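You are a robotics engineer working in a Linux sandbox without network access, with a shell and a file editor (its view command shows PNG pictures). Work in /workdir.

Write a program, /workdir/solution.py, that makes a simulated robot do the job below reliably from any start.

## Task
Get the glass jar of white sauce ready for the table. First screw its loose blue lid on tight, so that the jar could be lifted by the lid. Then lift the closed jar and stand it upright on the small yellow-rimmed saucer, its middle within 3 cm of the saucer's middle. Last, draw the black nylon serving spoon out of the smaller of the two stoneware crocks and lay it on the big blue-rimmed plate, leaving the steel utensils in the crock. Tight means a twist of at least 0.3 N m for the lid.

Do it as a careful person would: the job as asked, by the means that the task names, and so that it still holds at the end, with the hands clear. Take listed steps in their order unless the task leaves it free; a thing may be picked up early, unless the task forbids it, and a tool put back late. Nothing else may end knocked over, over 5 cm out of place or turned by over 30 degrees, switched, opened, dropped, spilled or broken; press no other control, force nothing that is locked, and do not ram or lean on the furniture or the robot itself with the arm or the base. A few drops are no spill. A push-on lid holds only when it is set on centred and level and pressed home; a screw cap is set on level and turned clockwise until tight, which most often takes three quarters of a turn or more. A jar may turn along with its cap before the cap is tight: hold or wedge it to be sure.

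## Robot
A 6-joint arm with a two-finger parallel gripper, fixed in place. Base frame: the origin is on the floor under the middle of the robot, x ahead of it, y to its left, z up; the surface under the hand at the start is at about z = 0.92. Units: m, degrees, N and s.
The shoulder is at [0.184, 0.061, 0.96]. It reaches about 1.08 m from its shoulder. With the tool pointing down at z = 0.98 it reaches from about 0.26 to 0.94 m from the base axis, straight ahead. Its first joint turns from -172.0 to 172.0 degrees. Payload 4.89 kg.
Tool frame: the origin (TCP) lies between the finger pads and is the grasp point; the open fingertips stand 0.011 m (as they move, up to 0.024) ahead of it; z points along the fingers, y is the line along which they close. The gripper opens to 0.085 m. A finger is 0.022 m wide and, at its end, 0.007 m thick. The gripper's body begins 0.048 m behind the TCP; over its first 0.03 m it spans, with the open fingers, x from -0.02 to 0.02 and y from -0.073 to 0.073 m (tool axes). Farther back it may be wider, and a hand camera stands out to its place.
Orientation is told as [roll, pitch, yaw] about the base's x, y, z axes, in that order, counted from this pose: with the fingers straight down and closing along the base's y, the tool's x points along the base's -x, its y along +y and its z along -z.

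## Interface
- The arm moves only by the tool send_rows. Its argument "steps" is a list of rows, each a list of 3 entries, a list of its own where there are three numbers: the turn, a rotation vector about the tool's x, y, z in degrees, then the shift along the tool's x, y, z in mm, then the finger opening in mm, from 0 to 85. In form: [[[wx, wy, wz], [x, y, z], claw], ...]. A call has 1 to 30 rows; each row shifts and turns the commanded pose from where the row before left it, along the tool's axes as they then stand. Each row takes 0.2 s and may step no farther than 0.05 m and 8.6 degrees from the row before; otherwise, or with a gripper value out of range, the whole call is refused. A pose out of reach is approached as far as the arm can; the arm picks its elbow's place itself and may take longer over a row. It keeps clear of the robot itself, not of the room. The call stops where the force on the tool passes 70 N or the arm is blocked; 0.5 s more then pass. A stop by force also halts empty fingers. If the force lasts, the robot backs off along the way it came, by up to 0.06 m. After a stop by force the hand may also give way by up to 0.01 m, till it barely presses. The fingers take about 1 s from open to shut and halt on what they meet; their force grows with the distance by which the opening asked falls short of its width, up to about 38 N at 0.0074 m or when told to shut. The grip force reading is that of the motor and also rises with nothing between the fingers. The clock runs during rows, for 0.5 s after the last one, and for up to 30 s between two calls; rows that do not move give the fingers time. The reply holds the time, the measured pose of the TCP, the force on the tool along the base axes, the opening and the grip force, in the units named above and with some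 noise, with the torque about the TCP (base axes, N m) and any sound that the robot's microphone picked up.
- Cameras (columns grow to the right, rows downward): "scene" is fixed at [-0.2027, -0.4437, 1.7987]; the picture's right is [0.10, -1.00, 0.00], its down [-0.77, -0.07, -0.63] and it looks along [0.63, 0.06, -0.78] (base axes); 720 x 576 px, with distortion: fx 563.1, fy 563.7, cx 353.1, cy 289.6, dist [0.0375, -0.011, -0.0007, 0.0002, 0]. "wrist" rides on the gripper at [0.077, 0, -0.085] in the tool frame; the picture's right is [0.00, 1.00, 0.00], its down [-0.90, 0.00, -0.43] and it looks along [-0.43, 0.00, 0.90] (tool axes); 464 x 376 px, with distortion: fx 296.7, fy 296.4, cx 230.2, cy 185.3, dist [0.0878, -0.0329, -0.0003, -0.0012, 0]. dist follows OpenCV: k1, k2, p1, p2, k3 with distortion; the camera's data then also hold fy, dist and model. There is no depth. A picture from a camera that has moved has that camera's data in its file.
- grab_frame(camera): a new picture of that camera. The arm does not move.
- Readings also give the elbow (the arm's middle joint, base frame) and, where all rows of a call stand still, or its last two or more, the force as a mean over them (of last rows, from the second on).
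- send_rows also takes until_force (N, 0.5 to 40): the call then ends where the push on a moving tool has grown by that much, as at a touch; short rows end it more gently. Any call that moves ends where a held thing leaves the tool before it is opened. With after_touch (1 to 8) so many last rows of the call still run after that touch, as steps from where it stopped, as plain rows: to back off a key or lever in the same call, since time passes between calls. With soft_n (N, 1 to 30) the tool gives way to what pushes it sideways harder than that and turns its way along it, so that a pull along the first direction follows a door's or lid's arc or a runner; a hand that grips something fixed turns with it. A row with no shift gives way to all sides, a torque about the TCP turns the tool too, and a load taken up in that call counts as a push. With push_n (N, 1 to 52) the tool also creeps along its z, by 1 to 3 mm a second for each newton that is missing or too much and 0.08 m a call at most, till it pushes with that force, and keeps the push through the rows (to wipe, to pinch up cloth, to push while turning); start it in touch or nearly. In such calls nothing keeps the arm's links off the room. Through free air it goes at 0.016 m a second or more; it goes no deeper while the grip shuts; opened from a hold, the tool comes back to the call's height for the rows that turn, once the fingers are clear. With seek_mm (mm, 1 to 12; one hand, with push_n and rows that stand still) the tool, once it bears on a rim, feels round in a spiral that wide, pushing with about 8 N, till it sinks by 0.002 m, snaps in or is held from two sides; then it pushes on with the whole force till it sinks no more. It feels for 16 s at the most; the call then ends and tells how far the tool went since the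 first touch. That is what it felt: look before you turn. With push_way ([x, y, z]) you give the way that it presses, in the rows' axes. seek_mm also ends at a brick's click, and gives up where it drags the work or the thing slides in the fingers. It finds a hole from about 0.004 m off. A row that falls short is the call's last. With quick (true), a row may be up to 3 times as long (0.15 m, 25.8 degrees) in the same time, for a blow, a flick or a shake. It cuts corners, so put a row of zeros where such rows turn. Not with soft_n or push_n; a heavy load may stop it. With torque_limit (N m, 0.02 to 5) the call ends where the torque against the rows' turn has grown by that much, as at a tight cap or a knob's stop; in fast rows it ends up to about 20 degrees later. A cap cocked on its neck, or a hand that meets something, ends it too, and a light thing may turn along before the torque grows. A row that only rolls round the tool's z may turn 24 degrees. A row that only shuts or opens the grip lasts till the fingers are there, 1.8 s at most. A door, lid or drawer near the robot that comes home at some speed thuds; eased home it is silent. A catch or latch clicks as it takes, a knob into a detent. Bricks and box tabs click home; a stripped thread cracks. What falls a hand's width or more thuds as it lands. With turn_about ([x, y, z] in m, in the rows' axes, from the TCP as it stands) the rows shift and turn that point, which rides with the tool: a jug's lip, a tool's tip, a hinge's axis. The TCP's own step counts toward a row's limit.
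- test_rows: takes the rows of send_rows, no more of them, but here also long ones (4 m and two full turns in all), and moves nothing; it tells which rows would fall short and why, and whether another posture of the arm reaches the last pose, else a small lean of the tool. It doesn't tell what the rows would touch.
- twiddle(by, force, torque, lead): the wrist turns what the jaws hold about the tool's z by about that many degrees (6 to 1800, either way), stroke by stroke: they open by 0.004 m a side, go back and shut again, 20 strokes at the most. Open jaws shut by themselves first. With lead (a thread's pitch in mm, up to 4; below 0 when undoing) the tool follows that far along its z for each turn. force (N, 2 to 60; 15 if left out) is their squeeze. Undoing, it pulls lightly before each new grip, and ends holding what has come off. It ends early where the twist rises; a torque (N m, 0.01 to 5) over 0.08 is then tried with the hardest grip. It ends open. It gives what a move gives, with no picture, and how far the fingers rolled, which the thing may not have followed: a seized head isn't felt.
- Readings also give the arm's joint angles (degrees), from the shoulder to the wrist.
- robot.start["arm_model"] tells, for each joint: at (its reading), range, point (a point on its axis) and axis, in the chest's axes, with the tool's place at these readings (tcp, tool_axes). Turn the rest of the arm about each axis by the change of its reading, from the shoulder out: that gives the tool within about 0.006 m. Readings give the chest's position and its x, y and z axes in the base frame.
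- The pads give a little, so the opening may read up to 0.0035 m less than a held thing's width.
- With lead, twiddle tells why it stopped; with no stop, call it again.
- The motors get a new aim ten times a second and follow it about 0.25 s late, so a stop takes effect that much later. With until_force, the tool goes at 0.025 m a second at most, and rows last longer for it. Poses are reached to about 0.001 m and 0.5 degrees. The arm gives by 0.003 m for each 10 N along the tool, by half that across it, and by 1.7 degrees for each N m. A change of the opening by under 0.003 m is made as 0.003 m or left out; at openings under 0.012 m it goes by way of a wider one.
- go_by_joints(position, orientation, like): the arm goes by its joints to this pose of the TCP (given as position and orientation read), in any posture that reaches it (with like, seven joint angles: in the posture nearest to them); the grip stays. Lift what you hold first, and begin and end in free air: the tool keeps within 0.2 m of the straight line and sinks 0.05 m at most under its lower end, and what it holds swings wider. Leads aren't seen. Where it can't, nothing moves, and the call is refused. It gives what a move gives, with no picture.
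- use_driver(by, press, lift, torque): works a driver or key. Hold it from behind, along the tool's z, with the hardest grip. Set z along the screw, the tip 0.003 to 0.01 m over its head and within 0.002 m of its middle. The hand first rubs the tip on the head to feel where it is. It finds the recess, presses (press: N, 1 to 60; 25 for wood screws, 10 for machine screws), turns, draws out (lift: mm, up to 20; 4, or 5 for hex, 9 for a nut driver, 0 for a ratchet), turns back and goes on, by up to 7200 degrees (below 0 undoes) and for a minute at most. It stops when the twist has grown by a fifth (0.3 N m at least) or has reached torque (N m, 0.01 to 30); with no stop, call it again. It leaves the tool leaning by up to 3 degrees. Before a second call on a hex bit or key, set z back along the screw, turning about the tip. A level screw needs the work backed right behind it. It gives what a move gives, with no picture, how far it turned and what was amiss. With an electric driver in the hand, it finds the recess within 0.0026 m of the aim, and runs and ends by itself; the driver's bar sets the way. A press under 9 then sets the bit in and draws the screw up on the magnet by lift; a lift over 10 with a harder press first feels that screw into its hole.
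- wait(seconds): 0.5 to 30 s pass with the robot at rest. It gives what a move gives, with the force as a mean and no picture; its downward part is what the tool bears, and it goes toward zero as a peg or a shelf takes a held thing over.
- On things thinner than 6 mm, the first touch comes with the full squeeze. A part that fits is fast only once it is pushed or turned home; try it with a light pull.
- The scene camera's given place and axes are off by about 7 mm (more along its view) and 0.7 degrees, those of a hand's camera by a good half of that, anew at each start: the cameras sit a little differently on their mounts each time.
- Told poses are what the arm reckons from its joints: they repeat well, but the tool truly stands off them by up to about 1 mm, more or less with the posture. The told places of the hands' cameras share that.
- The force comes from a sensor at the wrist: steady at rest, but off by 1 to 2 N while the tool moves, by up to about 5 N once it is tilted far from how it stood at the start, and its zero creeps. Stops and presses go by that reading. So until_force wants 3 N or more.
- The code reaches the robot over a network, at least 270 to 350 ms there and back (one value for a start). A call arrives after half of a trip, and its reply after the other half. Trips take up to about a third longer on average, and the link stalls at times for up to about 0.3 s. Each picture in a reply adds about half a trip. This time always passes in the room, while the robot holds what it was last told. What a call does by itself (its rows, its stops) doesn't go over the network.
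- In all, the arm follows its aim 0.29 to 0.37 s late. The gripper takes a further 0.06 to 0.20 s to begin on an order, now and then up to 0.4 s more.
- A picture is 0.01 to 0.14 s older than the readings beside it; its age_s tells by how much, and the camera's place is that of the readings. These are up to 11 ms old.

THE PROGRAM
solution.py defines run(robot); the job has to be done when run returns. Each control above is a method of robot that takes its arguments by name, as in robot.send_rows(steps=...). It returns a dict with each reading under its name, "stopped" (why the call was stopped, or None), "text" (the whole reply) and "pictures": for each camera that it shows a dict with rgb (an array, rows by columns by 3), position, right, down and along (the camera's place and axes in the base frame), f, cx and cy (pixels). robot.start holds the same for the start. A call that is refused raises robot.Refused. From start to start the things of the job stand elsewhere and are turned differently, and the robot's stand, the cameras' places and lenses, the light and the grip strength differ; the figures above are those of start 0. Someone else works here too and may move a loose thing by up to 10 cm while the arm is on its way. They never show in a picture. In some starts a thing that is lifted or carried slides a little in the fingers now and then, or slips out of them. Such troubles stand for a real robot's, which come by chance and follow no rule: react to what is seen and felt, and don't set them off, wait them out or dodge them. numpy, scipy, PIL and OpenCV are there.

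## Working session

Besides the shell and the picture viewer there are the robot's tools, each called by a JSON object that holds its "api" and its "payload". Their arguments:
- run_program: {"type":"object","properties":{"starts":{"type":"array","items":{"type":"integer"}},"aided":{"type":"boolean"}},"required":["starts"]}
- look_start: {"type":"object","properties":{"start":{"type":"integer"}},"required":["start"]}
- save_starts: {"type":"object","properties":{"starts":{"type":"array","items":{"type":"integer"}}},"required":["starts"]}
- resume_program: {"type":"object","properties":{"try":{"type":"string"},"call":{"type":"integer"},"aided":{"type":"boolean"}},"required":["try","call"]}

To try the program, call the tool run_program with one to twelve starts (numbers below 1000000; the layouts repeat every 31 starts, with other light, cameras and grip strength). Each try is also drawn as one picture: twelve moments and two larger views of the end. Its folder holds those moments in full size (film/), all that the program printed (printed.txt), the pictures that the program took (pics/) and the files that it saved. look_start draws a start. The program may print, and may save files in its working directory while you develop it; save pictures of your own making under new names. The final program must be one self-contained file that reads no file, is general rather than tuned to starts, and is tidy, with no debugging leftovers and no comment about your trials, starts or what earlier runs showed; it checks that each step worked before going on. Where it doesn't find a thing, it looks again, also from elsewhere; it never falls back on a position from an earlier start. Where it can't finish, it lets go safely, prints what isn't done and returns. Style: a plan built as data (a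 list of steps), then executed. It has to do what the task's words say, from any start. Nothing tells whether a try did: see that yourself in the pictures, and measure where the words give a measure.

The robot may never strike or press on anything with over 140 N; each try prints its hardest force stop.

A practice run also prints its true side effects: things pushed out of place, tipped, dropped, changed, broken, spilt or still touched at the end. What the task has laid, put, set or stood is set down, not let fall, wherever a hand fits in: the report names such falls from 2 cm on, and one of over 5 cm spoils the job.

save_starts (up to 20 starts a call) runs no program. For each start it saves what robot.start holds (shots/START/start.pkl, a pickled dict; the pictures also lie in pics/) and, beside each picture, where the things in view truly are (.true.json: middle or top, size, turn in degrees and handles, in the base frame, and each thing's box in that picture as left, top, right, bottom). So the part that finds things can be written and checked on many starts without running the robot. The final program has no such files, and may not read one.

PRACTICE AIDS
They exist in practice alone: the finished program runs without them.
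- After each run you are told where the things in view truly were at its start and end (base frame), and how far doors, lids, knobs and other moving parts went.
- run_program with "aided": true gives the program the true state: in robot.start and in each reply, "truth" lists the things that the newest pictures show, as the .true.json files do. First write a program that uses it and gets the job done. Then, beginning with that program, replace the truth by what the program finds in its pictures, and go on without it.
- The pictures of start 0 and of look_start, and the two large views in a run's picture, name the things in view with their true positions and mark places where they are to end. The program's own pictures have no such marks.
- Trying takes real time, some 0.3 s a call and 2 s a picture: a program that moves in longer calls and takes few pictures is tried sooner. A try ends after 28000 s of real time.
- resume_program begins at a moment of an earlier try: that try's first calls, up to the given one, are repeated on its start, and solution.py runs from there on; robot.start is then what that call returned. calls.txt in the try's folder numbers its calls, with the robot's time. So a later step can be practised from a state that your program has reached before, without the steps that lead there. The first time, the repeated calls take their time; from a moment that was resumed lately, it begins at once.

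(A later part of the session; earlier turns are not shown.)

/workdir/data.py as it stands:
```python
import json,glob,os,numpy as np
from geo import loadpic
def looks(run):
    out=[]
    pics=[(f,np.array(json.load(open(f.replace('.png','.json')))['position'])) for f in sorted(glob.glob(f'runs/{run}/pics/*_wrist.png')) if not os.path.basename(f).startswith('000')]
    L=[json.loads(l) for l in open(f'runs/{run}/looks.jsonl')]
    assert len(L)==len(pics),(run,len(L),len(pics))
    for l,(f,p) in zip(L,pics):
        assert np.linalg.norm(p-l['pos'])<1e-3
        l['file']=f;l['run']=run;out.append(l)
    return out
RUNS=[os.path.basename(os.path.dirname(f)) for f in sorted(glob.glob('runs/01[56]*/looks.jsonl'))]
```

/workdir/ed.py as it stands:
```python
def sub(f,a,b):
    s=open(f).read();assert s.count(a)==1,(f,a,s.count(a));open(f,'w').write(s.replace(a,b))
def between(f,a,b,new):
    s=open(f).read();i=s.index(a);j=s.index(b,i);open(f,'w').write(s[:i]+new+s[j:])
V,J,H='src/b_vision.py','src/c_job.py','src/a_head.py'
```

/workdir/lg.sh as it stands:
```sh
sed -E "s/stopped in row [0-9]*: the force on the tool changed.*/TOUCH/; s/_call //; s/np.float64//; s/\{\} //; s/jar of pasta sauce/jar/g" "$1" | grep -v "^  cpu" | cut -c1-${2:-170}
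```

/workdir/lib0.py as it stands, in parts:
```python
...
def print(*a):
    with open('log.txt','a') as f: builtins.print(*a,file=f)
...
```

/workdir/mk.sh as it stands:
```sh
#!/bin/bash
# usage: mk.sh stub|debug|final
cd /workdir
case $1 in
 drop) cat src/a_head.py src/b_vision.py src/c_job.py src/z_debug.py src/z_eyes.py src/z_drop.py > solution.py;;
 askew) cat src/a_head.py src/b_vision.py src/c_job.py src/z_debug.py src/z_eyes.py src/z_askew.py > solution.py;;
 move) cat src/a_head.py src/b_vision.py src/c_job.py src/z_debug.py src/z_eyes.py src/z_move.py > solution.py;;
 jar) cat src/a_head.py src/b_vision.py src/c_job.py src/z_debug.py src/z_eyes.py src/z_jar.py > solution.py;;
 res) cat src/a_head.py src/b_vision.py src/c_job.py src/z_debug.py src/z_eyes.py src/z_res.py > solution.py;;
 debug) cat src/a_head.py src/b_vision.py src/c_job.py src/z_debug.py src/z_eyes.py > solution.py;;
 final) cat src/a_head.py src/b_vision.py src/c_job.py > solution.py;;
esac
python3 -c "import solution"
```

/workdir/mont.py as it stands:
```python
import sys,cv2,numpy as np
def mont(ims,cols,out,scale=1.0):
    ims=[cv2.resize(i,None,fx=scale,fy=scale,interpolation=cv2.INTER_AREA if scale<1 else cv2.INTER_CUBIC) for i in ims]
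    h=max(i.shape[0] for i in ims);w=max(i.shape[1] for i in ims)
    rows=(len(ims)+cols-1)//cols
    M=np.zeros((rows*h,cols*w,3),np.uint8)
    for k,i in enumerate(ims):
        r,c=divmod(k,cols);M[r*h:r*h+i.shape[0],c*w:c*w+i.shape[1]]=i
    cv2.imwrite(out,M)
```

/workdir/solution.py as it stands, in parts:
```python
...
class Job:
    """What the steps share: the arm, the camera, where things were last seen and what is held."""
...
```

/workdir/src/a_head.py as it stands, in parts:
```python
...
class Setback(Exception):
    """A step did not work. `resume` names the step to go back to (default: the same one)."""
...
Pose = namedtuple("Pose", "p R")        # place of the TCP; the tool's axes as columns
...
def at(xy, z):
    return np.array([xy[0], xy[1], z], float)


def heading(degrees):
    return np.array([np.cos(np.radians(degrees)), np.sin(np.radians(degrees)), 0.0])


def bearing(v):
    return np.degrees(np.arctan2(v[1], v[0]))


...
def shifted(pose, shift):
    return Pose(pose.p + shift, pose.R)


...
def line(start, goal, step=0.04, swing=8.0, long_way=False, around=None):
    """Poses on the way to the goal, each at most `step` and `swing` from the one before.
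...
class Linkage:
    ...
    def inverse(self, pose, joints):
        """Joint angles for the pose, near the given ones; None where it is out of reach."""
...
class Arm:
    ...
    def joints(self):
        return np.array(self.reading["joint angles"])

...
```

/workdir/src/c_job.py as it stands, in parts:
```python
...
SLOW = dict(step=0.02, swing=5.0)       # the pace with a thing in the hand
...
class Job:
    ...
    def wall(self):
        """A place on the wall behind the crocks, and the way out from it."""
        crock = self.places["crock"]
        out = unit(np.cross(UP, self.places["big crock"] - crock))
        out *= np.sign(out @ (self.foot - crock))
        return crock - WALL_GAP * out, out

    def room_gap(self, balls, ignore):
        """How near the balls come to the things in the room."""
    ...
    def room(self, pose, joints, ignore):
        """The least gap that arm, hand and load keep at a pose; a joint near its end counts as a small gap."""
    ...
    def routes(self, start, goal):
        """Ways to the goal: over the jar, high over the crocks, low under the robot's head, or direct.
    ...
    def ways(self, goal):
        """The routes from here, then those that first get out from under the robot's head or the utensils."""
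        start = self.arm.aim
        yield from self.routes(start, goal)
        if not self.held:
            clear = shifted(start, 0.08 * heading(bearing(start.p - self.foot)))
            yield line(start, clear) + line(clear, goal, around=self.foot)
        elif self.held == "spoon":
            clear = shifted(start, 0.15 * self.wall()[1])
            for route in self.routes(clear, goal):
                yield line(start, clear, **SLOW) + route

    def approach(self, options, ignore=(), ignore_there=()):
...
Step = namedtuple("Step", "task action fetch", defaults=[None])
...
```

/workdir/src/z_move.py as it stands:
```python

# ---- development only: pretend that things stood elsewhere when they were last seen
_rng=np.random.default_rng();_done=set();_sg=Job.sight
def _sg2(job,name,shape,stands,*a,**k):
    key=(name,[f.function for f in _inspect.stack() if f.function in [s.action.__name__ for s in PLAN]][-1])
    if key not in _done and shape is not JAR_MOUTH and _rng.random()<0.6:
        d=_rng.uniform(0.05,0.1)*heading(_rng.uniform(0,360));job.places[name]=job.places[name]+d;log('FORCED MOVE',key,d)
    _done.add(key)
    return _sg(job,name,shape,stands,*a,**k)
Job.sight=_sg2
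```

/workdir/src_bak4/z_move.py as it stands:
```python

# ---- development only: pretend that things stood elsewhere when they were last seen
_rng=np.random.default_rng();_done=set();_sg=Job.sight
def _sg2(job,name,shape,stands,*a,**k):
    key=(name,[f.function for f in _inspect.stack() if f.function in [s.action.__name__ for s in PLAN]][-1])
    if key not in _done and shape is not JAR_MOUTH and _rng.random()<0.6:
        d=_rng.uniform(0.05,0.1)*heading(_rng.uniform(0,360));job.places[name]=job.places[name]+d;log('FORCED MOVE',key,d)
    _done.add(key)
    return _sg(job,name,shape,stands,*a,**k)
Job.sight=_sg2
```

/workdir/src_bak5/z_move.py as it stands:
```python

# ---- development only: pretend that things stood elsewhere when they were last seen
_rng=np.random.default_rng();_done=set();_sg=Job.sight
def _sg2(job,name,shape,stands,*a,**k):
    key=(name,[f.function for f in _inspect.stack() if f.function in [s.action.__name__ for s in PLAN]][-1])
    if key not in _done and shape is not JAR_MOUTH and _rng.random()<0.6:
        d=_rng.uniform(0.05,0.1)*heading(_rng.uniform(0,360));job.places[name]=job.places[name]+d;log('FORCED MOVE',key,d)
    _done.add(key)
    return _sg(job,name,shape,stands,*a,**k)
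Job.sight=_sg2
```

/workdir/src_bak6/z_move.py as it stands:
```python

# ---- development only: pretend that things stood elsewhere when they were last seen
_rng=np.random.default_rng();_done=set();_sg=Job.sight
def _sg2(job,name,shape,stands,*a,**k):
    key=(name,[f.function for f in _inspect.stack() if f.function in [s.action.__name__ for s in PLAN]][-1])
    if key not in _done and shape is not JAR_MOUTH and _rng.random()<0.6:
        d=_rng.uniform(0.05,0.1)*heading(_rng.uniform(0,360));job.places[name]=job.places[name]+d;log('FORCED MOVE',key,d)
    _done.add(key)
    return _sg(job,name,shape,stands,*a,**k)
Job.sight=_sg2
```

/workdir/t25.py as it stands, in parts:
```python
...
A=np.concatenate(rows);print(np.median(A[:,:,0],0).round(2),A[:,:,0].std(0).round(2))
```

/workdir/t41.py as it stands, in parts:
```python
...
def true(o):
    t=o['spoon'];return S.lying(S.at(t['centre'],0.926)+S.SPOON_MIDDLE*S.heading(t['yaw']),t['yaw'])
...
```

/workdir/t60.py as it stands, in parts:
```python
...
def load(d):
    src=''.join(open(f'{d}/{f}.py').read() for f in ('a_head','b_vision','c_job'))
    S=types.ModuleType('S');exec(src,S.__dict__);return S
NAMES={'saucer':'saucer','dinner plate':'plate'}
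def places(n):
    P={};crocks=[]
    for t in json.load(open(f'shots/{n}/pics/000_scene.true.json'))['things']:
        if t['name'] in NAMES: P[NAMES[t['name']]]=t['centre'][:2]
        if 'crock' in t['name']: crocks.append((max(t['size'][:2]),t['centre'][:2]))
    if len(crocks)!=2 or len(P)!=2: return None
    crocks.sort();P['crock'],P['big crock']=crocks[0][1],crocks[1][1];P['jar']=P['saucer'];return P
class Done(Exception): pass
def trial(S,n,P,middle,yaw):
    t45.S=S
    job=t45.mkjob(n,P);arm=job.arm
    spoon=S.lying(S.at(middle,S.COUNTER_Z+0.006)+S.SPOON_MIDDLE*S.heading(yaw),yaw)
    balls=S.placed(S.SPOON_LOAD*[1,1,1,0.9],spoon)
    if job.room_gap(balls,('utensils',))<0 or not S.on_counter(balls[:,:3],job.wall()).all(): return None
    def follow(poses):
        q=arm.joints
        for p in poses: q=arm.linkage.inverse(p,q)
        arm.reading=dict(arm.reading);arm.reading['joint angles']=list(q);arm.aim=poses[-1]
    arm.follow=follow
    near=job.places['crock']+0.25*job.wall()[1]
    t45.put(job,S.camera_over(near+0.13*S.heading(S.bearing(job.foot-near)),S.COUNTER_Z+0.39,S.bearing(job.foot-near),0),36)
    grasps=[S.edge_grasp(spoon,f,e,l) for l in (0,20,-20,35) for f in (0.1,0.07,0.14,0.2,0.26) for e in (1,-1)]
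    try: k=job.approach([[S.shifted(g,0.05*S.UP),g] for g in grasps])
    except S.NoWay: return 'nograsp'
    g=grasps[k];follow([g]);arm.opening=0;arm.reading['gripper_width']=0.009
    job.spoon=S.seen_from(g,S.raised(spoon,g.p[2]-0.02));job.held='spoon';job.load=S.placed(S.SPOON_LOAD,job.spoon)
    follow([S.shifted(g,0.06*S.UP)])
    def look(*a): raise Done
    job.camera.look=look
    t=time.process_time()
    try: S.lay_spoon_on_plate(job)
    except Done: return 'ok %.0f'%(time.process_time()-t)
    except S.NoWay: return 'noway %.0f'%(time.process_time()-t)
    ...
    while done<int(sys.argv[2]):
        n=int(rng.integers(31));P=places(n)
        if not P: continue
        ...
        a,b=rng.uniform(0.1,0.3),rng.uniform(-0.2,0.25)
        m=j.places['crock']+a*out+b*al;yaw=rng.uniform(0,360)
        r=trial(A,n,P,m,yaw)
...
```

```bash
cd /workdir && cat > /tmp/e2.py <<'EOF'
from ed import *
between('t60.py','def places(n):','class Done','''import glob,re,ast
CR={}
for f in sorted(glob.glob('runs/*/log.txt')):
    m=re.findall(r"crocks \\[.*?\\] (\\{'crock.*\\})",open(f).read())
    if m: CR[int(re.search(r'start(\\d+)',f).group(1))]=ast.literal_eval(m[-1])
CR[503]={'crock':(0.659,-0.560),'big crock':(0.805,-0.444)}
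import os
STARTS=[n for n in CR if os.path.exists(f'shots/{n}')]
def places(n):
    P=dict(CR[n])
    for t in json.load(open(f'shots/{n}/pics/000_scene.true.json'))['things']:
        if t['name'] in NAMES: P[NAMES[t['name']]]=t['centre'][:2]
    if len(P)!=4: return None
    P['jar']=P['saucer'];return P
''')
sub('t60.py','n=int(rng.integers(31))','n=int(rng.choice(STARTS))')
EOF
PYTHONPATH=. python3 /tmp/e2.py; export OMP_NUM_THREADS=1; (timeout 550 python3 t60.py 1 30 > /tmp/a1.txt 2>&1 &) ; timeout 550 python3 t60.py 2 30 > /tmp/a2.txt 2>&1; sleep 5; cat /tmp/a1.txt; tail -n +3 /tmp/a2.txt
```

```text
{'crock': (0.659, -0.56), 'big crock': (0.805, -0.444), 'saucer': [0.392, -0.617], 'plate': [0.643, -0.092], 'jar': [0.392, -0.617]}
[None, None]
2099 out 0.29 along -0.14 yaw -146 ok 0 | 
2006 out 0.21 along -0.19 yaw 143 ok 0 | 
2072 out 0.21 along -0.05 yaw 155 ok 0 | 
27 out 0.19 along -0.14 yaw 16 ok 2 | 
2018 out 0.14 along -0.08 yaw 141 ok 0 | 
338 out 0.22 along 0.15 yaw 92 ok 1 | 
1080 out 0.15 along 0.18 yaw 54 ok 1 | 
2046 out 0.20 along 0.14 yaw -75 ok 0 | 
2053 out 0.26 along -0.11 yaw -99 ok 1 | 
2054 out 0.15 along -0.20 yaw 103 ok 1 | 
2097 out 0.27 along 0.20 yaw 109 ok 0 | 
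2051 out 0.18 along -0.20 yaw -33 ok 1 | 
2052 out 0.25 along 0.09 yaw 27 ok 1 | 
2012 out 0.21 along -0.11 yaw -129 ok 0 | 
2021 out 0.15 along -0.08 yaw -101 ok 0 | 
2006 out 0.18 along -0.01 yaw 111 ok 0 | 
2046 out 0.22 along 0.18 yaw 132 ok 0 | 
338 out 0.14 along -0.07 yaw -15 ok 0 | 
2052 out 0.28 along 0.11 yaw 51 ok 0 | 
2055 out 0.21 along -0.13 yaw -140 ok 1 | 
2053 out 0.25 along -0.12 yaw 12 ok 0 | 
503 out 0.23 along 0.11 yaw 59 ok 1 | 
2050 out 0.28 along -0.19 yaw -18 ok 1 | 
1080 out 0.30 along -0.08 yaw 177 ok 0 | 
5 out 0.21 along 0.08 yaw -115 ok 0 | 
28 out 0.29 along -0.13 yaw 55 ok 0 | 
338 out 0.11 along -0.12 yaw -59 ok 1 | 
2035 out 0.10 along -0.15 yaw 1 ok 1 | 
2048 out 0.16 along -0.16 yaw 138 ok 1 | 
2006 out 0.23 along 0.07 yaw -115 ok 0 | 
2054 out 0.16 along 0.17 yaw -95 ok 0 | 
2006 out 0.22 along 0.13 yaw -60 ok 0 | 
2055 out 0.15 along 0.10 yaw 74 ok 0 | 
1 out 0.13 along -0.01 yaw 113 ok 0 | 
2057 out 0.23 along 0.24 yaw 117 ok 1 | 
2072 out 0.18 along -0.12 yaw -3 ok 0 | 
2072 out 0.19 along 0.20 yaw 92 ok 1 | 
2053 out 0.20 along -0.10 yaw -92 ok 1 | 
2103 out 0.24 along 0.01 yaw -165 ok 0 | 
1 out 0.27 along -0.03 yaw -137 ok 1 | 
338 out 0.10 along 0.17 yaw -92 nograsp | 
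27 out 0.19 along 0.02 yaw 94 ok 1 | 
2103 out 0.22 along 0.03 yaw -141 ok 0 | 
5 out 0.16 along -0.20 yaw 169 ok 1 | 
2021 out 0.16 along -0.18 yaw 12 ok 0 | 
2097 out 0.26 along -0.18 yaw -136 ok 0 | 
2053 out 0.29 along 0.07 yaw -140 ok 1 | 
2103 out 0.12 along 0.24 yaw -148 ok 1 | 
2053 out 0.15 along 0.09 yaw 1 ok 1 | 
2035 out 0.12 along 0.01 yaw 83 ok 1 | 
2050 out 0.13 along -0.02 yaw 77 ok 1 | 
0 out 0.20 along 0.10 yaw 48 ok 1 | 
27 out 0.29 along -0.19 yaw 155 ok 0 | 
2048 out 0.24 along -0.07 yaw 47 ok 1 | 
1 out 0.28 along -0.09 yaw 40 ok 1 | 
2103 out 0.14 along 0.01 yaw -63 ok 0 | 
2018 out 0.22 along -0.13 yaw -35 ok 0 | 
2057 out 0.13 along -0.12 yaw -17 ok 1 | 
2053 out 0.15 along 0.13 yaw -107 ok 0 | 
2051 out 0.10 along -0.05 yaw 152 ok 1 | 
```

```bash
cd /workdir && sed -i "s/if job.room_gap(balls,('utensils',))<0 or/if not -0.02<job.room_gap(balls,('utensils',))<0.003 or/" t60.py; export OMP_NUM_THREADS=1; (timeout 550 python3 t60.py 1 20 > /tmp/a1.txt 2>&1 &) ; timeout 550 python3 t60.py 2 20 > /tmp/a2.txt 2>&1; sleep 20; cat /tmp/a1.txt; tail -n +3 /tmp/a2.txt
```

```text
{'crock': (0.659, -0.56), 'big crock': (0.805, -0.444), 'saucer': [0.392, -0.617], 'plate': [0.643, -0.092], 'jar': [0.392, -0.617]}
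['noway 1', 'noway 2']
1 out 0.20 along 0.24 yaw -141 ok 0 | 
2052 out 0.11 along 0.04 yaw 37 ok 3 | 
2056 out 0.11 along 0.09 yaw 178 ok 1 | 
2106 out 0.24 along 0.15 yaw -59 ok 0 | 
2050 out 0.23 along 0.16 yaw -140 ok 1 | 
2056 out 0.15 along 0.15 yaw -51 ok 1 | 
2055 out 0.11 along 0.17 yaw -69 ok 1 | 
2052 out 0.25 along 0.09 yaw 27 ok 1 | 
2035 out 0.27 along 0.08 yaw 163 ok 0 | 
2097 out 0.17 along 0.00 yaw 4 ok 1 | 
2055 out 0.26 along 0.14 yaw 86 ok 1 | 
2052 out 0.18 along -0.07 yaw 176 ok 2 | 
1080 out 0.23 along -0.03 yaw 8 ok 1 | 
2103 out 0.16 along 0.14 yaw 30 ok 2 | 
2097 out 0.20 along -0.14 yaw -48 ok 1 | 
2035 out 0.21 along -0.03 yaw 156 ok 1 | 
2106 out 0.29 along 0.04 yaw 150 nograsp | 
2056 out 0.23 along 0.06 yaw -70 ok 1 | 
2051 out 0.24 along -0.08 yaw -79 ok 1 | 
2047 out 0.19 along 0.23 yaw -144 ok 0 | 
2103 out 0.28 along 0.01 yaw 121 ok 0 | 
2050 out 0.12 along -0.11 yaw -169 noway 1 | ok 2
27 out 0.24 along 0.18 yaw 103 ok 1 | 
2097 out 0.20 along 0.07 yaw -177 ok 1 | 
2052 out 0.25 along -0.02 yaw -57 ok 0 | 
2047 out 0.29 along 0.14 yaw 78 ok 1 | 
2106 out 0.24 along 0.05 yaw -113 ok 1 | 
0 out 0.12 along -0.17 yaw -135 noway 2 | ok 2
2097 out 0.17 along 0.04 yaw -125 ok 1 | 
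2055 out 0.14 along -0.00 yaw -19 ok 1 | 
338 out 0.22 along -0.07 yaw -161 ok 1 | 
2057 out 0.25 along -0.17 yaw -61 ok 0 | 
5 out 0.23 along 0.21 yaw -176 ok 1 | 
2053 out 0.28 along 0.05 yaw 128 ok 1 | 
1 out 0.14 along 0.05 yaw -23 ok 1 | 
2103 out 0.10 along 0.21 yaw 113 ok 1 | 
27 out 0.14 along -0.08 yaw 39 ok 1 | 
2103 out 0.12 along 0.24 yaw -148 ok 1 | 
2053 out 0.15 along 0.09 yaw 1 ok 2 | 
2049 out 0.23 along 0.11 yaw -167 ok 1 | 
```

```bash
cd /workdir && cat > t61.py <<'EOF'
import t60,t45,numpy as np
S=t60.load('src');P=t60.places(503)
orig=S.Job.approach
def ap(job,options,ignore=(),ignore_there=()):
    if job.held:
        arm=job.arm
        print('aim',arm.aim.p,arm.aim.R.round(2),'room',job.room(arm.aim,arm.joints,ignore),arm.joints.round(), 'spoon',job.spoon)
        for poses in options[:19]:
            o=[]
            for p in poses:
                q=arm.linkage.inverse(p,arm.joints)
                o.append('none' if q is None else '%.3f'%job.room(p,q,ignore))
            rs=[]
            for route in job.ways(poses[0]):
                q=arm.joints;m=9;k0=0
                for k,p in enumerate(route):
                    q=arm.linkage.inverse(p,q)
                    if q is None: m=-9;k0=k;break
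                    r=job.room(p,q,ignore)
                    if r<m: m,k0=r,k
                rs.append('%d@%d'%(1000*m,k0))
            print(o,*rs[::2])
    return orig(job,options,ignore,ignore_there)
S.Job.approach=ap
print(t60.trial(S,503,P,(0.634,-0.449),-33))
EOF
python3 t61.py
```

```text
aim [ 0.52077947 -0.37547373  1.005     ] [[ 0.84 -0.54  0.  ]
 [-0.54 -0.84  0.  ]
 [ 0.    0.   -1.  ]] room -0.012099797273551583 [-52.  15.   0.  94. 108.  90. 161.] spoon Pose(p=array([ 2.6000000e-01, -5.2631575e-18,  1.9000000e-02]), R=array([[ 1.00000000e+00, -2.74117746e-17,  0.00000000e+00],
       [ 2.74117746e-17, -1.00000000e+00,  0.00000000e+00],
       [ 0.00000000e+00,  0.00000000e+00, -1.00000000e+00]]))
['0.025', '0.035', '0.035', '0.035'] -44@8 -54@15 -52@10 -44@8 -99@4 -9000@15 -9000@24 -9000@57 -9000@59 -9000@64 -9000@57 -9000@51 -9000@22
['none', 'none', 'none', 'none'] -9000@16 -9000@18 -9000@25 -9000@16 -9000@10 -9000@15 -9000@24 -18@1 -18@1 -18@1 -18@1 -18@1 -9000@22
['0.081', '0.103', '0.101', '0.104'] -45@7 -52@13 -52@10 -45@7 -102@3 -9000@15 -9000@24 -9000@18 -9000@20 -9000@27 -9000@18 -9000@12 -9000@23
['none', 'none', 'none', 'none'] -9000@12 -9000@14 -9000@21 -9000@12 -9000@6 -9000@15 -9000@24 -18@1 -18@1 -18@1 -18@1 -18@1 -9000@22
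['0.136', '0.137', '0.116', '0.136'] -45@7 -51@12 -52@10 -45@7 -89@2 -9000@15 -9000@24 -9000@17 -9000@19 -9000@26 -9000@17 -9000@11 -9000@22
['none', 'none', 'none', 'none'] -9000@11 -9000@13 -9000@20 -9000@11 -9000@5 -9000@14 -9000@23 -18@1 -18@1 -18@1 -18@1 -18@1 -9000@22
['0.181', '0.157', '0.137', '0.156'] -45@7 -51@12 -52@10 -45@7 -90@2 -9000@14 -9000@23 -9000@18 -9000@20 -9000@27 -9000@18 -9000@12 -9000@22
['none', 'none', 'none', 'none'] -9000@10 -9000@12 -9000@19 -9000@10 -9000@4 -9000@15 -9000@24 -18@1 -18@1 -18@1 -18@1 -18@1 -9000@22
['0.172', '0.115', '0.122', '0.113'] -45@7 -51@13 -52@10 -45@7 -97@3 -9000@14 -9000@23 -9000@18 -9000@20 -9000@27 -9000@18 -9000@12 -9000@23
['none', 'none', 'none', 'none'] -9000@10 -9000@12 -9000@19 -9000@10 -9000@4 -9000@14 -9000@23 -18@1 -18@1 -18@1 -18@1 -18@1 -9000@22
['0.157', '0.071', '0.074', '0.068'] -45@7 -50@13 -52@10 -45@7 -103@3 -9000@14 -9000@23 -9000@18 -9000@20 -9000@27 -9000@18 -9000@12 -9000@23
['none', 'none', 'none', 'none'] -9000@10 -9000@12 -9000@19 -9000@10 -9000@4 -9000@14 -9000@23 -18@1 -18@1 -18@1 -18@1 -18@1 -9000@22
['0.151', '0.047', '0.050', '0.043'] -45@8 -50@14 -52@10 -45@8 -101@3 -9000@14 -9000@23 -9000@18 -9000@20 -9000@27 -9000@18 -9000@12 -9000@23
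['none', 'none', 'none', 'none'] -9000@10 -9000@12 -9000@19 -9000@10 -9000@4 -9000@14 -9000@23 -18@1 -18@1 -18@1 -18@1 -18@1 -9000@22
['0.154', '0.059', '0.062', '0.055'] -45@8 -49@14 -52@10 -45@8 -100@3 -9000@14 -9000@23 -9000@18 -9000@20 -9000@27 -9000@18 -9000@12 -9000@23
['none', 'none', 'none', 'none'] -9000@10 -9000@12 -9000@19 -9000@10 -9000@4 -9000@14 -9000@23 -18@1 -18@1 -18@1 -18@1 -18@1 -9000@23
['none', 'none', 'none', 'none'] -45@8 -49@14 -52@10 -45@8 -99@3 -9000@14 -9000@23 -9000@18 -9000@20 -9000@27 -9000@18 -9000@12 -9000@23
['none', 'none', 'none', 'none'] -45@8 -48@14 -52@10 -45@8 -98@3 -9000@14 -9000@23 -9000@18 -9000@20 -9000@27 -9000@18 -9000@12 -9000@23
noway 14
```

```bash
cd /workdir && cat > /tmp/e3.py <<'EOF'
from ed import *
sub(J,'''            clear = shifted(start, 0.15 * self.wall()[1])
            for route in self.routes(clear, goal):
                yield line(start, clear, **SLOW) + route
''','''            out, along = self.wall()[1], heading(bearing(start.R @ self.spoon.R[:, 0]))
            for clear in (shifted(start, 0.15 * way) for way in (np.sign(along @ out) * along, out)):
                for route in self.routes(clear, goal):
                    yield line(start, clear, **SLOW) + route
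''')
sub('t60.py',"if not -0.02<job.room_gap(balls,('utensils',))<0.003 or","if not -0.015<job.room_gap(balls,('utensils',))<0.003 or")
sub('t60.py',"m=j.places['crock']+a*out+b*al;yaw=rng.uniform(0,360)","a=rng.uniform(0.05,0.22);m=j.places['crock']+a*out+b*al;yaw=A.bearing(out)+rng.choice([0,180])+rng.uniform(-60,60)")
EOF
PYTHONPATH=. python3 /tmp/e3.py; export OMP_NUM_THREADS=1; (timeout 550 python3 t60.py 3 50 > /tmp/a1.txt 2>&1 &) ; timeout 550 python3 t60.py 4 50 > /tmp/a2.txt 2>&1; sleep 20; cat /tmp/a1.txt /tmp/a2.txt | grep -v "[0-9] ok [0-9]* | $"; cat /tmp/a1.txt /tmp/a2.txt | wc -l
```

```text
{'crock': (0.659, -0.56), 'big crock': (0.805, -0.444), 'saucer': [0.392, -0.617], 'plate': [0.643, -0.092], 'jar': [0.392, -0.617]}
['noway 1', 'ok 4']
2047 out 0.12 along -0.14 yaw -159 noway 1 | ok 4
2051 out 0.16 along 0.02 yaw -153 noway 1 | ok 2
2018 out 0.07 along -0.13 yaw 26 noway 1 | ok 3
2055 out 0.08 along 0.09 yaw 172 noway 1 | ok 4
2099 out 0.05 along -0.19 yaw -148 noway 2 | ok 3
27 out 0.12 along -0.01 yaw 40 noway 2 | ok 3
2099 out 0.07 along 0.24 yaw 58 nograsp | 
{'crock': (0.659, -0.56), 'big crock': (0.805, -0.444), 'saucer': [0.392, -0.617], 'plate': [0.643, -0.092], 'jar': [0.392, -0.617]}
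['noway 1', 'ok 4']
2018 out 0.07 along 0.10 yaw 179 noway 2 | noway 3
0 out 0.08 along 0.13 yaw 154 noway 1 | noway 2
2106 out 0.06 along -0.05 yaw -40 nograsp | 
2012 out 0.08 along 0.21 yaw 50 nograsp | 
503 out 0.18 along -0.19 yaw 42 noway 2 | ok 0
2047 out 0.09 along -0.18 yaw -14 noway 3 | ok 2
2018 out 0.19 along -0.16 yaw 39 noway 2 | ok 0
0 out 0.07 along -0.17 yaw -144 noway 1 | noway 3
104
```

```bash
cd /workdir && cat > src/z_res.py <<'EOF'

# ---- development only: take up the job after the spoon has fallen
def _state(job):
    job.places={'crock':at((0.659,-0.560),0),'big crock':at((0.805,-0.444),0),'plate':at((0.643,-0.092),0),'saucer':at((0.392,-0.617),0),'jar':at((0.392,-0.617),0),'lid':at((0.418,-0.441),0)}
    job.spoon=Pose(np.zeros(3),np.eye(3))
    raise Setback('resumed',resume=pick_up_fallen_spoon)
PLAN=[Step('state',_state)]+PLAN[-5:]
TRIES=3
EOF
./mk.sh res
```

```text
(no output)
```

{"api": "resume_program", "payload": {"try": "064_start503", "call": 172, "aided": true}}

```text
start 503: the program ran to its end; ended at 592 s after 164 calls; force stops 0; side effects: none; picture: runs/066_start503/film.png
truly, at the start (base frame, m): jar of pasta sauce middle [0.418, -0.441, 0.999], turned 106.0 degrees; saucer middle [0.392, -0.617, 0.929], turned 49.0 degrees; serving spoon middle [0.649, -0.59, 1.077], turned -130.0 degrees; dinner plate middle [0.643, -0.092, 0.932], turned 135.0 degrees; lid middle [0.325, -0.24, 0.927], turned 135.0 degrees
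truly, at the end (base frame, m): jar of pasta sauce middle [0.393, -0.618, 1.006], turned 82.0 degrees; saucer middle [0.392, -0.617, 0.929], turned 49.0 degrees; serving spoon middle [0.613, -0.477, 0.94], turned -16.0 degrees; dinner plate middle [0.643, -0.092, 0.932], turned 135.0 degrees
truly, parts that move: hot tap turns from 0 (shut) to 80 (open) degrees: 0 at the start, 0 to 0 on the way, 0 at the end; tap spout turns from -45 (shut) to 45 (open) degrees: 0 at the start, 0 to 0 on the way, 0 at the end; cold tap turns from 0 (shut) to 80 (open) degrees: 0 at the start, 0 to 0 on the way, 0 at the end
state: resumed
have the spoon in the hand: the held thing slipped out of the fingers
have the spoon in the hand: could not find the spoon
take hold of the black spoon: the spoon is no longer in the crock
have the spoon in the hand: the fingers did not get hold of the spoon
Not done: have the spoon in the hand; lay the spoon on the plate; check the spoon on the plate.
```

```bash
cd /workdir && ./lg.sh runs/066_start503/log.txt 200 | grep -v "approach option\|^    [0-9]* t \|look \[" | head -80
```

```text
RESUMED ['stopped', 'text', 'time', 'position', 'orientation', 'force', 'mean force', 'ft_torque', 'gripper_width', 'grasp_force', 'joint angles', 'elbow', "joints allow a turn about the tool's z of",
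STEP have the spoon in the hand
     moved slotted turner [0.653, -0.543, 1.077] [0.775, -0.468, 1.09] -153.0 57
      locate PLATE 0.75 [ 0.6378 -0.0947] err [-5.2 -2.7]
      onplate False [0.63, -0.445, 0.936]
     moved slotted turner [0.775, -0.468, 1.09] [0.653, -0.543, 1.077] 101.0 64
      lying 0.26 [ 0.631 -0.457] -32 err 12 3 [0.63, -0.445, 0.936]
     moved poppy mug [0.684, -0.591, 1.473] [0.789, -0.485, 1.473] -133.0 69
      lying 0.33 [ 0.653 -0.475] -36 err 38 -1 [0.63, -0.445, 0.936]
      lying 0.26 [0.666 0.067] -136 err 514 -101 [0.63, -0.445, 0.936]
      lying 0.23 [0.664 0.079] -127 err 525 -93 [0.63, -0.445, 0.936]
     moved poppy mug [0.789, -0.485, 1.473] [0.684, -0.591, 1.473] -135.0 68
      lying 0.25 [ 0.648 -0.466] 154 err 28 -171 [0.63, -0.445, 0.936]
     moved poppy mug [0.684, -0.591, 1.473] [0.789, -0.485, 1.473] -133.0 69
      lying 0.35 [ 0.652 -0.476] -36 err 38 -1 [0.63, -0.445, 0.936]
     moved slotted turner [0.653, -0.543, 1.077] [0.775, -0.468, 1.09] -153.0 57
      lying 0.25 [ 0.699 -0.209] 42 err 246 77 [0.63, -0.445, 0.936]
      lying 0.22 [ 0.741 -0.179] -146 err 288 -111 [0.63, -0.445, 0.936]
      lying 0.22 [ 0.263 -0.898] 138 err 583 173 [0.63, -0.445, 0.936]
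      lying 0.21 [ 0.259 -0.834] 46 err 537 81 [0.63, -0.445, 0.936]
      lying 0.36 [ 0.643 -0.469] -37 err 27 -3 [0.63, -0.445, 0.936]
     moved slotted turner [0.775, -0.468, 1.09] [0.653, -0.543, 1.077] 101.0 64
      lying 0.33 [ 0.655 -0.477] -36 err 41 -1 [0.63, -0.445, 0.936]
    {'until_force': 4} 19 t 376.8 p [0.5424, -0.3974, 0.9572] F [0.0, 0.6, -0.2] Tz 0.0 w 0.0364 0.0 j7 -15.7 TOUCH
SETBACK Setback('the held thing slipped out of the fingers')
STEP have the spoon in the hand
     moved serving spoon [0.63, -0.445, 0.936] [0.613, -0.477, 0.94] -16.0 105
     moved slotted turner [0.653, -0.543, 1.077] [0.775, -0.468, 1.09] -153.0 57
      locate PLATE 0.76 [ 0.6397 -0.0963] err [-3.3 -4.3]
      onplate False [0.613, -0.477, 0.94]
     moved slotted turner [0.775, -0.468, 1.09] [0.653, -0.543, 1.077] 101.0 64
     moved poppy mug [0.789, -0.485, 1.473] [0.684, -0.591, 1.473] -135.0 68
      lying 0.26 [ 0.467 -0.271] -130 err 252 -114 [0.613, -0.477, 0.94]
      lying 0.23 [ 0.387 -0.273] 46 err 304 62 [0.613, -0.477, 0.94]
      lying 0.25 [0.668 0.066] -136 err 545 -120 [0.613, -0.477, 0.94]
      lying 0.23 [0.796 0.194] 36 err 695 52 [0.613, -0.477, 0.94]
      lying 0.23 [ 0.4   -0.402] -130 err 226 -114 [0.613, -0.477, 0.94]
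      lying 0.27 [ 0.43  -0.294] -136 err 259 -120 [0.613, -0.477, 0.94]
     moved poppy mug [0.684, -0.591, 1.473] [0.789, -0.485, 1.473] -133.0 69
     moved slotted turner [0.653, -0.543, 1.077] [0.775, -0.468, 1.09] -153.0 57
      lying 0.25 [ 0.937 -0.423] -136 err 329 -120 [0.613, -0.477, 0.94]
      lying 0.21 [ 0.475 -0.502] -131 err 140 -116 [0.613, -0.477, 0.94]
     moved slotted turner [0.775, -0.468, 1.09] [0.653, -0.543, 1.077] 101.0 64
     moved poppy mug [0.789, -0.485, 1.473] [0.684, -0.591, 1.473] -135.0 68
      lying 0.24 [ 0.403 -0.4  ] -130 err 223 -114 [0.613, -0.477, 0.94]
      lying 0.25 [ 0.345 -0.317] 46 err 312 62 [0.613, -0.477, 0.94]
      lying 0.24 [ 0.339 -0.321] 46 err 315 62 [0.613, -0.477, 0.94]
SETBACK Setback('could not find the spoon')
STEP take hold of the black spoon
      spoon 0.39 [ 0.615 -0.483  1.195] [-0.27  0.4   0.88] [0.91 0.41 0.09]
      spoon 0.29 [ 0.594 -0.493  1.192] [-0.39  0.37  0.85] [0.8  0.59 0.11]
      spoon 0.33 [ 0.707 -0.518  1.213] [0.42 0.31 0.85] [-0.51  0.86 -0.06]
SETBACK Setback('the spoon is no longer in the crock')
STEP have the spoon in the hand
     moved slotted turner [0.653, -0.543, 1.077] [0.775, -0.468, 1.09] -153.0 57
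      locate PLATE 0.75 [ 0.6477 -0.1025] err [  4.7 -10.5]
      onplate False [0.613, -0.477, 0.94]
     moved slotted turner [0.775, -0.468, 1.09] [0.653, -0.543, 1.077] 101.0 64
      lying 0.30 [ 0.781 -0.567] 26 err 190 42 [0.613, -0.477, 0.94]
     moved slotted turner [0.653, -0.543, 1.077] [0.775, -0.468, 1.09] -153.0 57
     moved poppy mug [0.684, -0.591, 1.473] [0.789, -0.485, 1.473] -133.0 69
      lying 0.33 [0.88  0.131] 48 err 664 64 [0.613, -0.477, 0.94]
      lying 0.35 [0.884 0.135] 48 err 670 64 [0.613, -0.477, 0.94]
     moved slotted turner [0.775, -0.468, 1.09] [0.653, -0.543, 1.077] 101.0 64
     moved poppy mug [0.789, -0.485, 1.473] [0.684, -0.591, 1.473] -135.0 68
      lying 0.25 [ 0.446 -0.296] -136 err 246 -120 [0.613, -0.477, 0.94]
      lying 0.27 [ 0.44  -0.296] -136 err 251 -120 [0.613, -0.477, 0.94]
     moved poppy mug [0.684, -0.591, 1.473] [0.789, -0.485, 1.473] -133.0 69
     moved slotted turner [0.653, -0.543, 1.077] [0.775, -0.468, 1.09] -153.0 57
      lying 0.32 [ 0.749 -0.175] -142 err 331 -126 [0.613, -0.477, 0.94]
      lying 0.29 [ 0.749 -0.173] -142 err 333 -126 [0.613, -0.477, 0.94]
    test_rows says no
    test_rows says no
    test_rows says no
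    test_rows says no
    test_rows says no
    test_rows says no
    test_rows says no
      lying 0.26 [ 0.119 -0.486] -138 err 494 -122 [0.613, -0.477, 0.94]
      lying 0.27 [ 0.095 -0.436] 40 err 519 56 [0.613, -0.477, 0.94]
```

View /workdir/runs/066_start503/film.png

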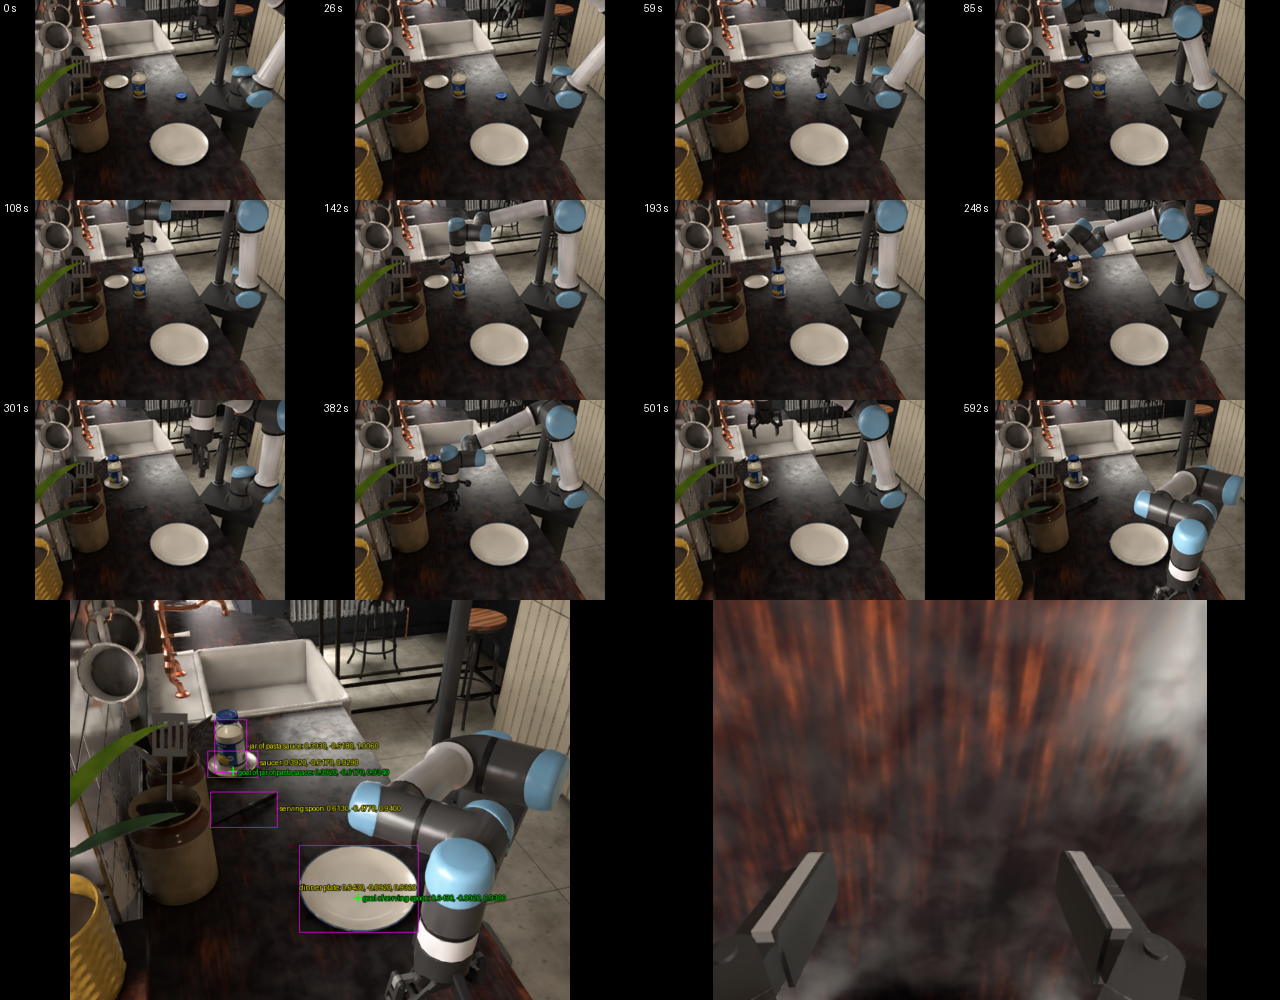

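```bash
cd /workdir && ./lg.sh runs/066_start503/log.txt 220 | grep -n "TOUCH" | head -3; ./lg.sh runs/066_start503/log.txt 260 | awk '/TOUCH/&&!f{f=1} f&&n<12{print;n++}'; ls runs/066_start503/pics | grep png | tr '\n' ' '; cat mlook.py | head -30
```

```text
70:    {'until_force': 4} 19 t 376.8 p [0.5424, -0.3974, 0.9572] F [0.0, 0.6, -0.2] Tz 0.0 w 0.0364 0.0 j7 -15.7 TOUCH
224:    {'until_force': 4} 19 t 584.3 p [0.8992, 0.1543, 0.9429] F [-0.2, 0.4, 1.3] Tz 0.01 w 0.0364 0.0 j7 133.2 TOUCH
    {'until_force': 4} 19 t 376.8 p [0.5424, -0.3974, 0.9572] F [0.0, 0.6, -0.2] Tz 0.0 w 0.0364 0.0 j7 -15.7 TOUCH
    1 t 377.9 p [0.5426, -0.3976, 0.9605] F [-0.1, 0.2, -0.2] Tz -0.01 w 0.0364 0.1 j7 -15.7
    1 t 379.5 p [0.542, -0.3978, 0.9598] F [0.0, 0.3, 0.3] Tz 0.01 w 0.0 30.8 j7 -15.8 stopped in row 1: the held thing left the tool; the commanded pose is now the measured one
SETBACK Setback('the held thing slipped out of the fingers')
    1 t 382.0 p [0.5421, -0.3977, 0.96] F [0.3, 0.3, 0.4] Tz 0.0 w 0.0852 0.0 j7 -15.8
    12 t 385.4 p [0.5419, -0.3973, 1.13] F [-0.2, 0.3, -0.1] Tz -0.01 w 0.0852 0.0 j7 -15.7
STEP have the spoon in the hand
    1 t 386.5 p [0.5419, -0.3973, 1.13] F [0.1, 0.1, -0.1] Tz -0.01 w 0.0852 0.0 j7 -15.7
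    10 t 389.7 p [0.6875, -0.1297, 1.1627] F [0.4, -0.1, -0.2] Tz 0.01 w 0.0852 0.1 j7 11.5
    approach option 0 of 54 cpu 0.0
     moved serving spoon [0.63, -0.445, 0.936] [0.613, -0.477, 0.94] -16.0 105
     moved slotted turner [0.653, -0.543, 1.077] [0.775, -0.468, 1.09] -153.0 57
205_scene.png 213_wrist.png 217_wrist.png 221_wrist.png 224_wrist.png 228_wrist.png 231_wrist.png 235_wrist.png 238_wrist.png 241_wrist.png 245_wrist.png 248_wrist.png 251_wrist.png 255_wrist.png 269_wrist.png 272_wrist.png 275_wrist.png 279_wrist.png 282_wrist.png 285_wrist.png 289_wrist.png 292_wrist.png 295_wrist.png 299_wrist.png 302_wrist.png 305_wrist.png 310_wrist.png 313_wrist.png 317_wrist.png 328_wrist.png 331_wrist.png 335_wrist.png 338_wrist.png 342_wrist.png 346_wrist.png 349_wrist.png 352_wrist.png 363_wrist.png 367_wrist.png 370_wrist.png 373_wrist.png import sys,cv2
from data import looks
from mont import mont
run,key=sys.argv[1],sys.argv[2];a=int(sys.argv[3]) if len(sys.argv)>3 else 0;n=int(sys.argv[4]) if len(sys.argv)>4 else 6
L=[l for l in looks(run) if any(k in l['stack'] for k in key.split(','))][a:a+n];ims=[]
for l in L:
    im=cv2.imread(l['file']);cv2.putText(im,l['file'].split('/')[-1][:3]+' '+l['stack'][1],(5,20),0,0.6,(0,0,255),2);ims.append(im)
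mont(ims,3,'/tmp/m.png')
```

```bash
cd /workdir && python3 - <<'EOF'
import cv2,numpy as np
from mont import mont
ims=[]
for n in ('221','235','252' ,'251','255','275','285'):
    im=cv2.imread(f'runs/066_start503/pics/{n}_wrist.png')
    if im is None: continue
    im=(255*(im/255.)**0.6).astype(np.uint8);cv2.putText(im,n,(5,20),0,0.6,(0,0,255),2);ims.append(im)
mont(ims,3,'/tmp/m.png')
EOF
```

```text
[ WARN:0@0.025] global loadsave.cpp:275 findDecoder imread_('runs/066_start503/pics/252_wrist.png'): can't open/read file: check file path/integrity
```

View /tmp/m.png

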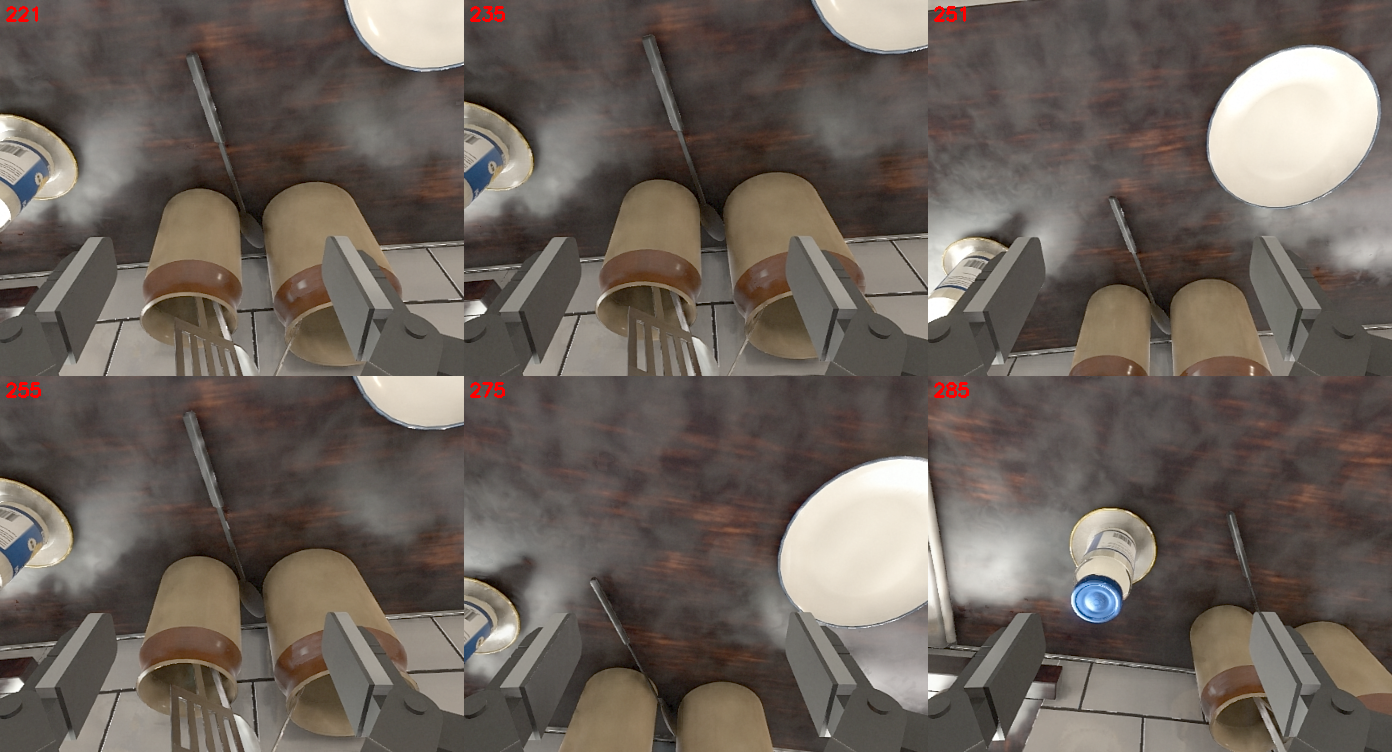

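```bash
cd /workdir && ./mk.sh debug
```

```text
(no output)
```

{"api": "run_program", "payload": {"starts": [503], "aided": true}}

```text
start 503: the program ran to its end; ended at 289 s after 180 calls; force stops 0; side effects: none; picture: runs/067_start503/film.png
truly, at the start (base frame, m): jar of pasta sauce middle [0.418, -0.441, 0.999], turned 106.0 degrees; saucer middle [0.392, -0.617, 0.929], turned 49.0 degrees; serving spoon middle [0.649, -0.59, 1.077], turned -130.0 degrees; dinner plate middle [0.643, -0.092, 0.932], turned 135.0 degrees; lid middle [0.325, -0.24, 0.927], turned 135.0 degrees
truly, at the end (base frame, m): jar of pasta sauce middle [0.393, -0.618, 1.006], turned 77.0 degrees; saucer middle [0.392, -0.617, 0.929], turned 49.0 degrees; serving spoon middle [0.615, -0.072, 0.948], turned -17.0 degrees; dinner plate middle [0.644, -0.092, 0.932], turned 135.0 degrees; spatula middle [0.82, -0.413, 1.07], turned 29.0 degrees; slotted turner middle [0.775, -0.469, 1.091], turned -152.0 degrees; big stoneware crock middle [0.805, -0.444, 1.023], turned 135.0 degrees; slotted turner middle [0.636, -0.54, 1.073], turned 116.0 degrees; coral pattern mug middle [0.899, -0.376, 1.473], turned -134.0 degrees; serving spoon middle [0.682, -0.548, 1.064], turned -1.0 degrees
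truly, parts that move: hot tap turns from 0 (shut) to 80 (open) degrees: 0 at the start, 0 to 0 on the way, 0 at the end
Done: the closed jar stands on the saucer and the black spoon lies on the plate.
```

```bash
cd /workdir && grep "mount\|crocks" runs/067_start503/log.txt; ./lg.sh runs/067_start503/log.txt 200 | awk '/STEP draw the spoon/{f=1} f' | head -30
```

```text
      crocks [0.65 0.51] {'crock': [0.647, -0.563], 'big crock': [0.794, -0.452]}
      mount [ 2.9  0.2 -4.4] [-0.2   0.63  0.18] err [ 0.  -2.2]
      crocks [0.68 0.55] {'crock': [0.658, -0.561], 'big crock': [0.804, -0.445]}
STEP draw the spoon out of the crock
    24 t 251.0 p [0.4766, -0.6181, 1.3435] F [-1.0, -0.9, 0.0] Tz 0.21 w 0.0044 34.0 j7 16.2
    8 t 253.5 p [0.3845, -0.5003, 1.3436] F [-1.1, -0.8, 0.4] Tz 0.22 w 0.0044 34.2 j7 11.0
STEP have the spoon in the hand
STEP lay the spoon on the plate
    30 t 260.8 p [0.6644, -0.1644, 1.1583] F [-0.5, -0.1, -0.2] Tz 0.03 w 0.0044 34.5 j7 5.7
    7 t 263.1 p [0.6812, -0.1047, 1.0774] F [-1.4, -0.3, 0.4] Tz 0.07 w 0.0044 35.1 j7 11.9
    approach option 1 of 36 cpu 0.1
     moved serving spoon [0.649, -0.59, 1.077] [0.606, -0.087, 1.076] -15.0 115
     moved slotted turner [0.635, -0.541, 1.073] [0.775, -0.469, 1.091] -152.0 57
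  look ['sight', 'lay_spoon_on_plate', 'g']
      locate PLATE 0.61 [ 0.6449 -0.0923] err [ 1.9 -0.3]
    7 t 266.3 p [0.6926, -0.0968, 1.0772] F [-1.1, -0.6, 0.6] Tz 0.03 w 0.0044 35.0 j7 12.6
    approach option 1 of 36 cpu 0.0
     moved serving spoon [0.606, -0.087, 1.076] [0.617, -0.079, 1.076] -15.0 115
  look ['sight', 'lay_spoon_on_plate', 'g']
      locate PLATE 0.68 [ 0.6454 -0.0922] err [ 2.4 -0.2]
    5 t 268.8 p [0.6927, -0.097, 1.0376] F [-1.5, -0.3, 0.6] Tz 0.06 w 0.0044 34.6 j7 12.6
    {'until_force': 3} 30 t 274.3 p [0.6931, -0.0957, 0.9752] F [-1.2, -0.6, 0.5] Tz 0.01 w 0.0048 34.5 j7 12.7 TOUCH
    1 t 275.6 p [0.6932, -0.0957, 0.9751] F [-1.2, -0.5, 1.0] Tz 0.0 w 0.0139 0.4 j7 12.7
    1 t 276.9 p [0.6932, -0.0956, 0.975] F [-1.1, -0.3, 1.3] Tz 0.02 w 0.0219 0.0 j7 12.7
    1 t 278.2 p [0.6932, -0.0956, 0.975] F [-0.9, -0.6, 1.1] Tz -0.01 w 0.032 0.0 j7 12.7
    10 t 281.1 p [0.7275, -0.0809, 1.0213] F [-1.6, -0.7, 0.9] Tz 0.0 w 0.032 0.1 j7 14.1
    6 t 283.5 p [0.7282, -0.0808, 1.1028] F [-1.1, 0.2, 0.4] Tz 0.08 w 0.032 0.1 j7 14.1
    1 t 285.4 p [0.728, -0.0811, 1.1032] F [-1.3, 0.1, 0.2] Tz 0.09 w 0.0852 0.0 j7 14.1
STEP check the spoon on the plate
    7 t 288.1 p [0.6999, -0.1188, 1.1631] F [0.3, 0.4, -0.6] Tz 0.04 w 0.0852 0.0 j7 2.8
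    approach option 0 of 54 cpu 0.1
     moved serving spoon [0.617, -0.079, 1.076] [0.615, -0.072, 0.948] -17.0 180
  look ['sight', 'sight_from_above', 'look_on_plate']
```

```bash
cd /workdir && sed -i "s/    job.spoon=Pose/    job.camera.mount=np.r_[np.array([2.9,0.2,-4.4])\/1000,np.radians([-0.2,0.63,0.18])]\n    job.spoon=Pose/" src/z_res.py && ./mk.sh res
```

```text
(no output)
```

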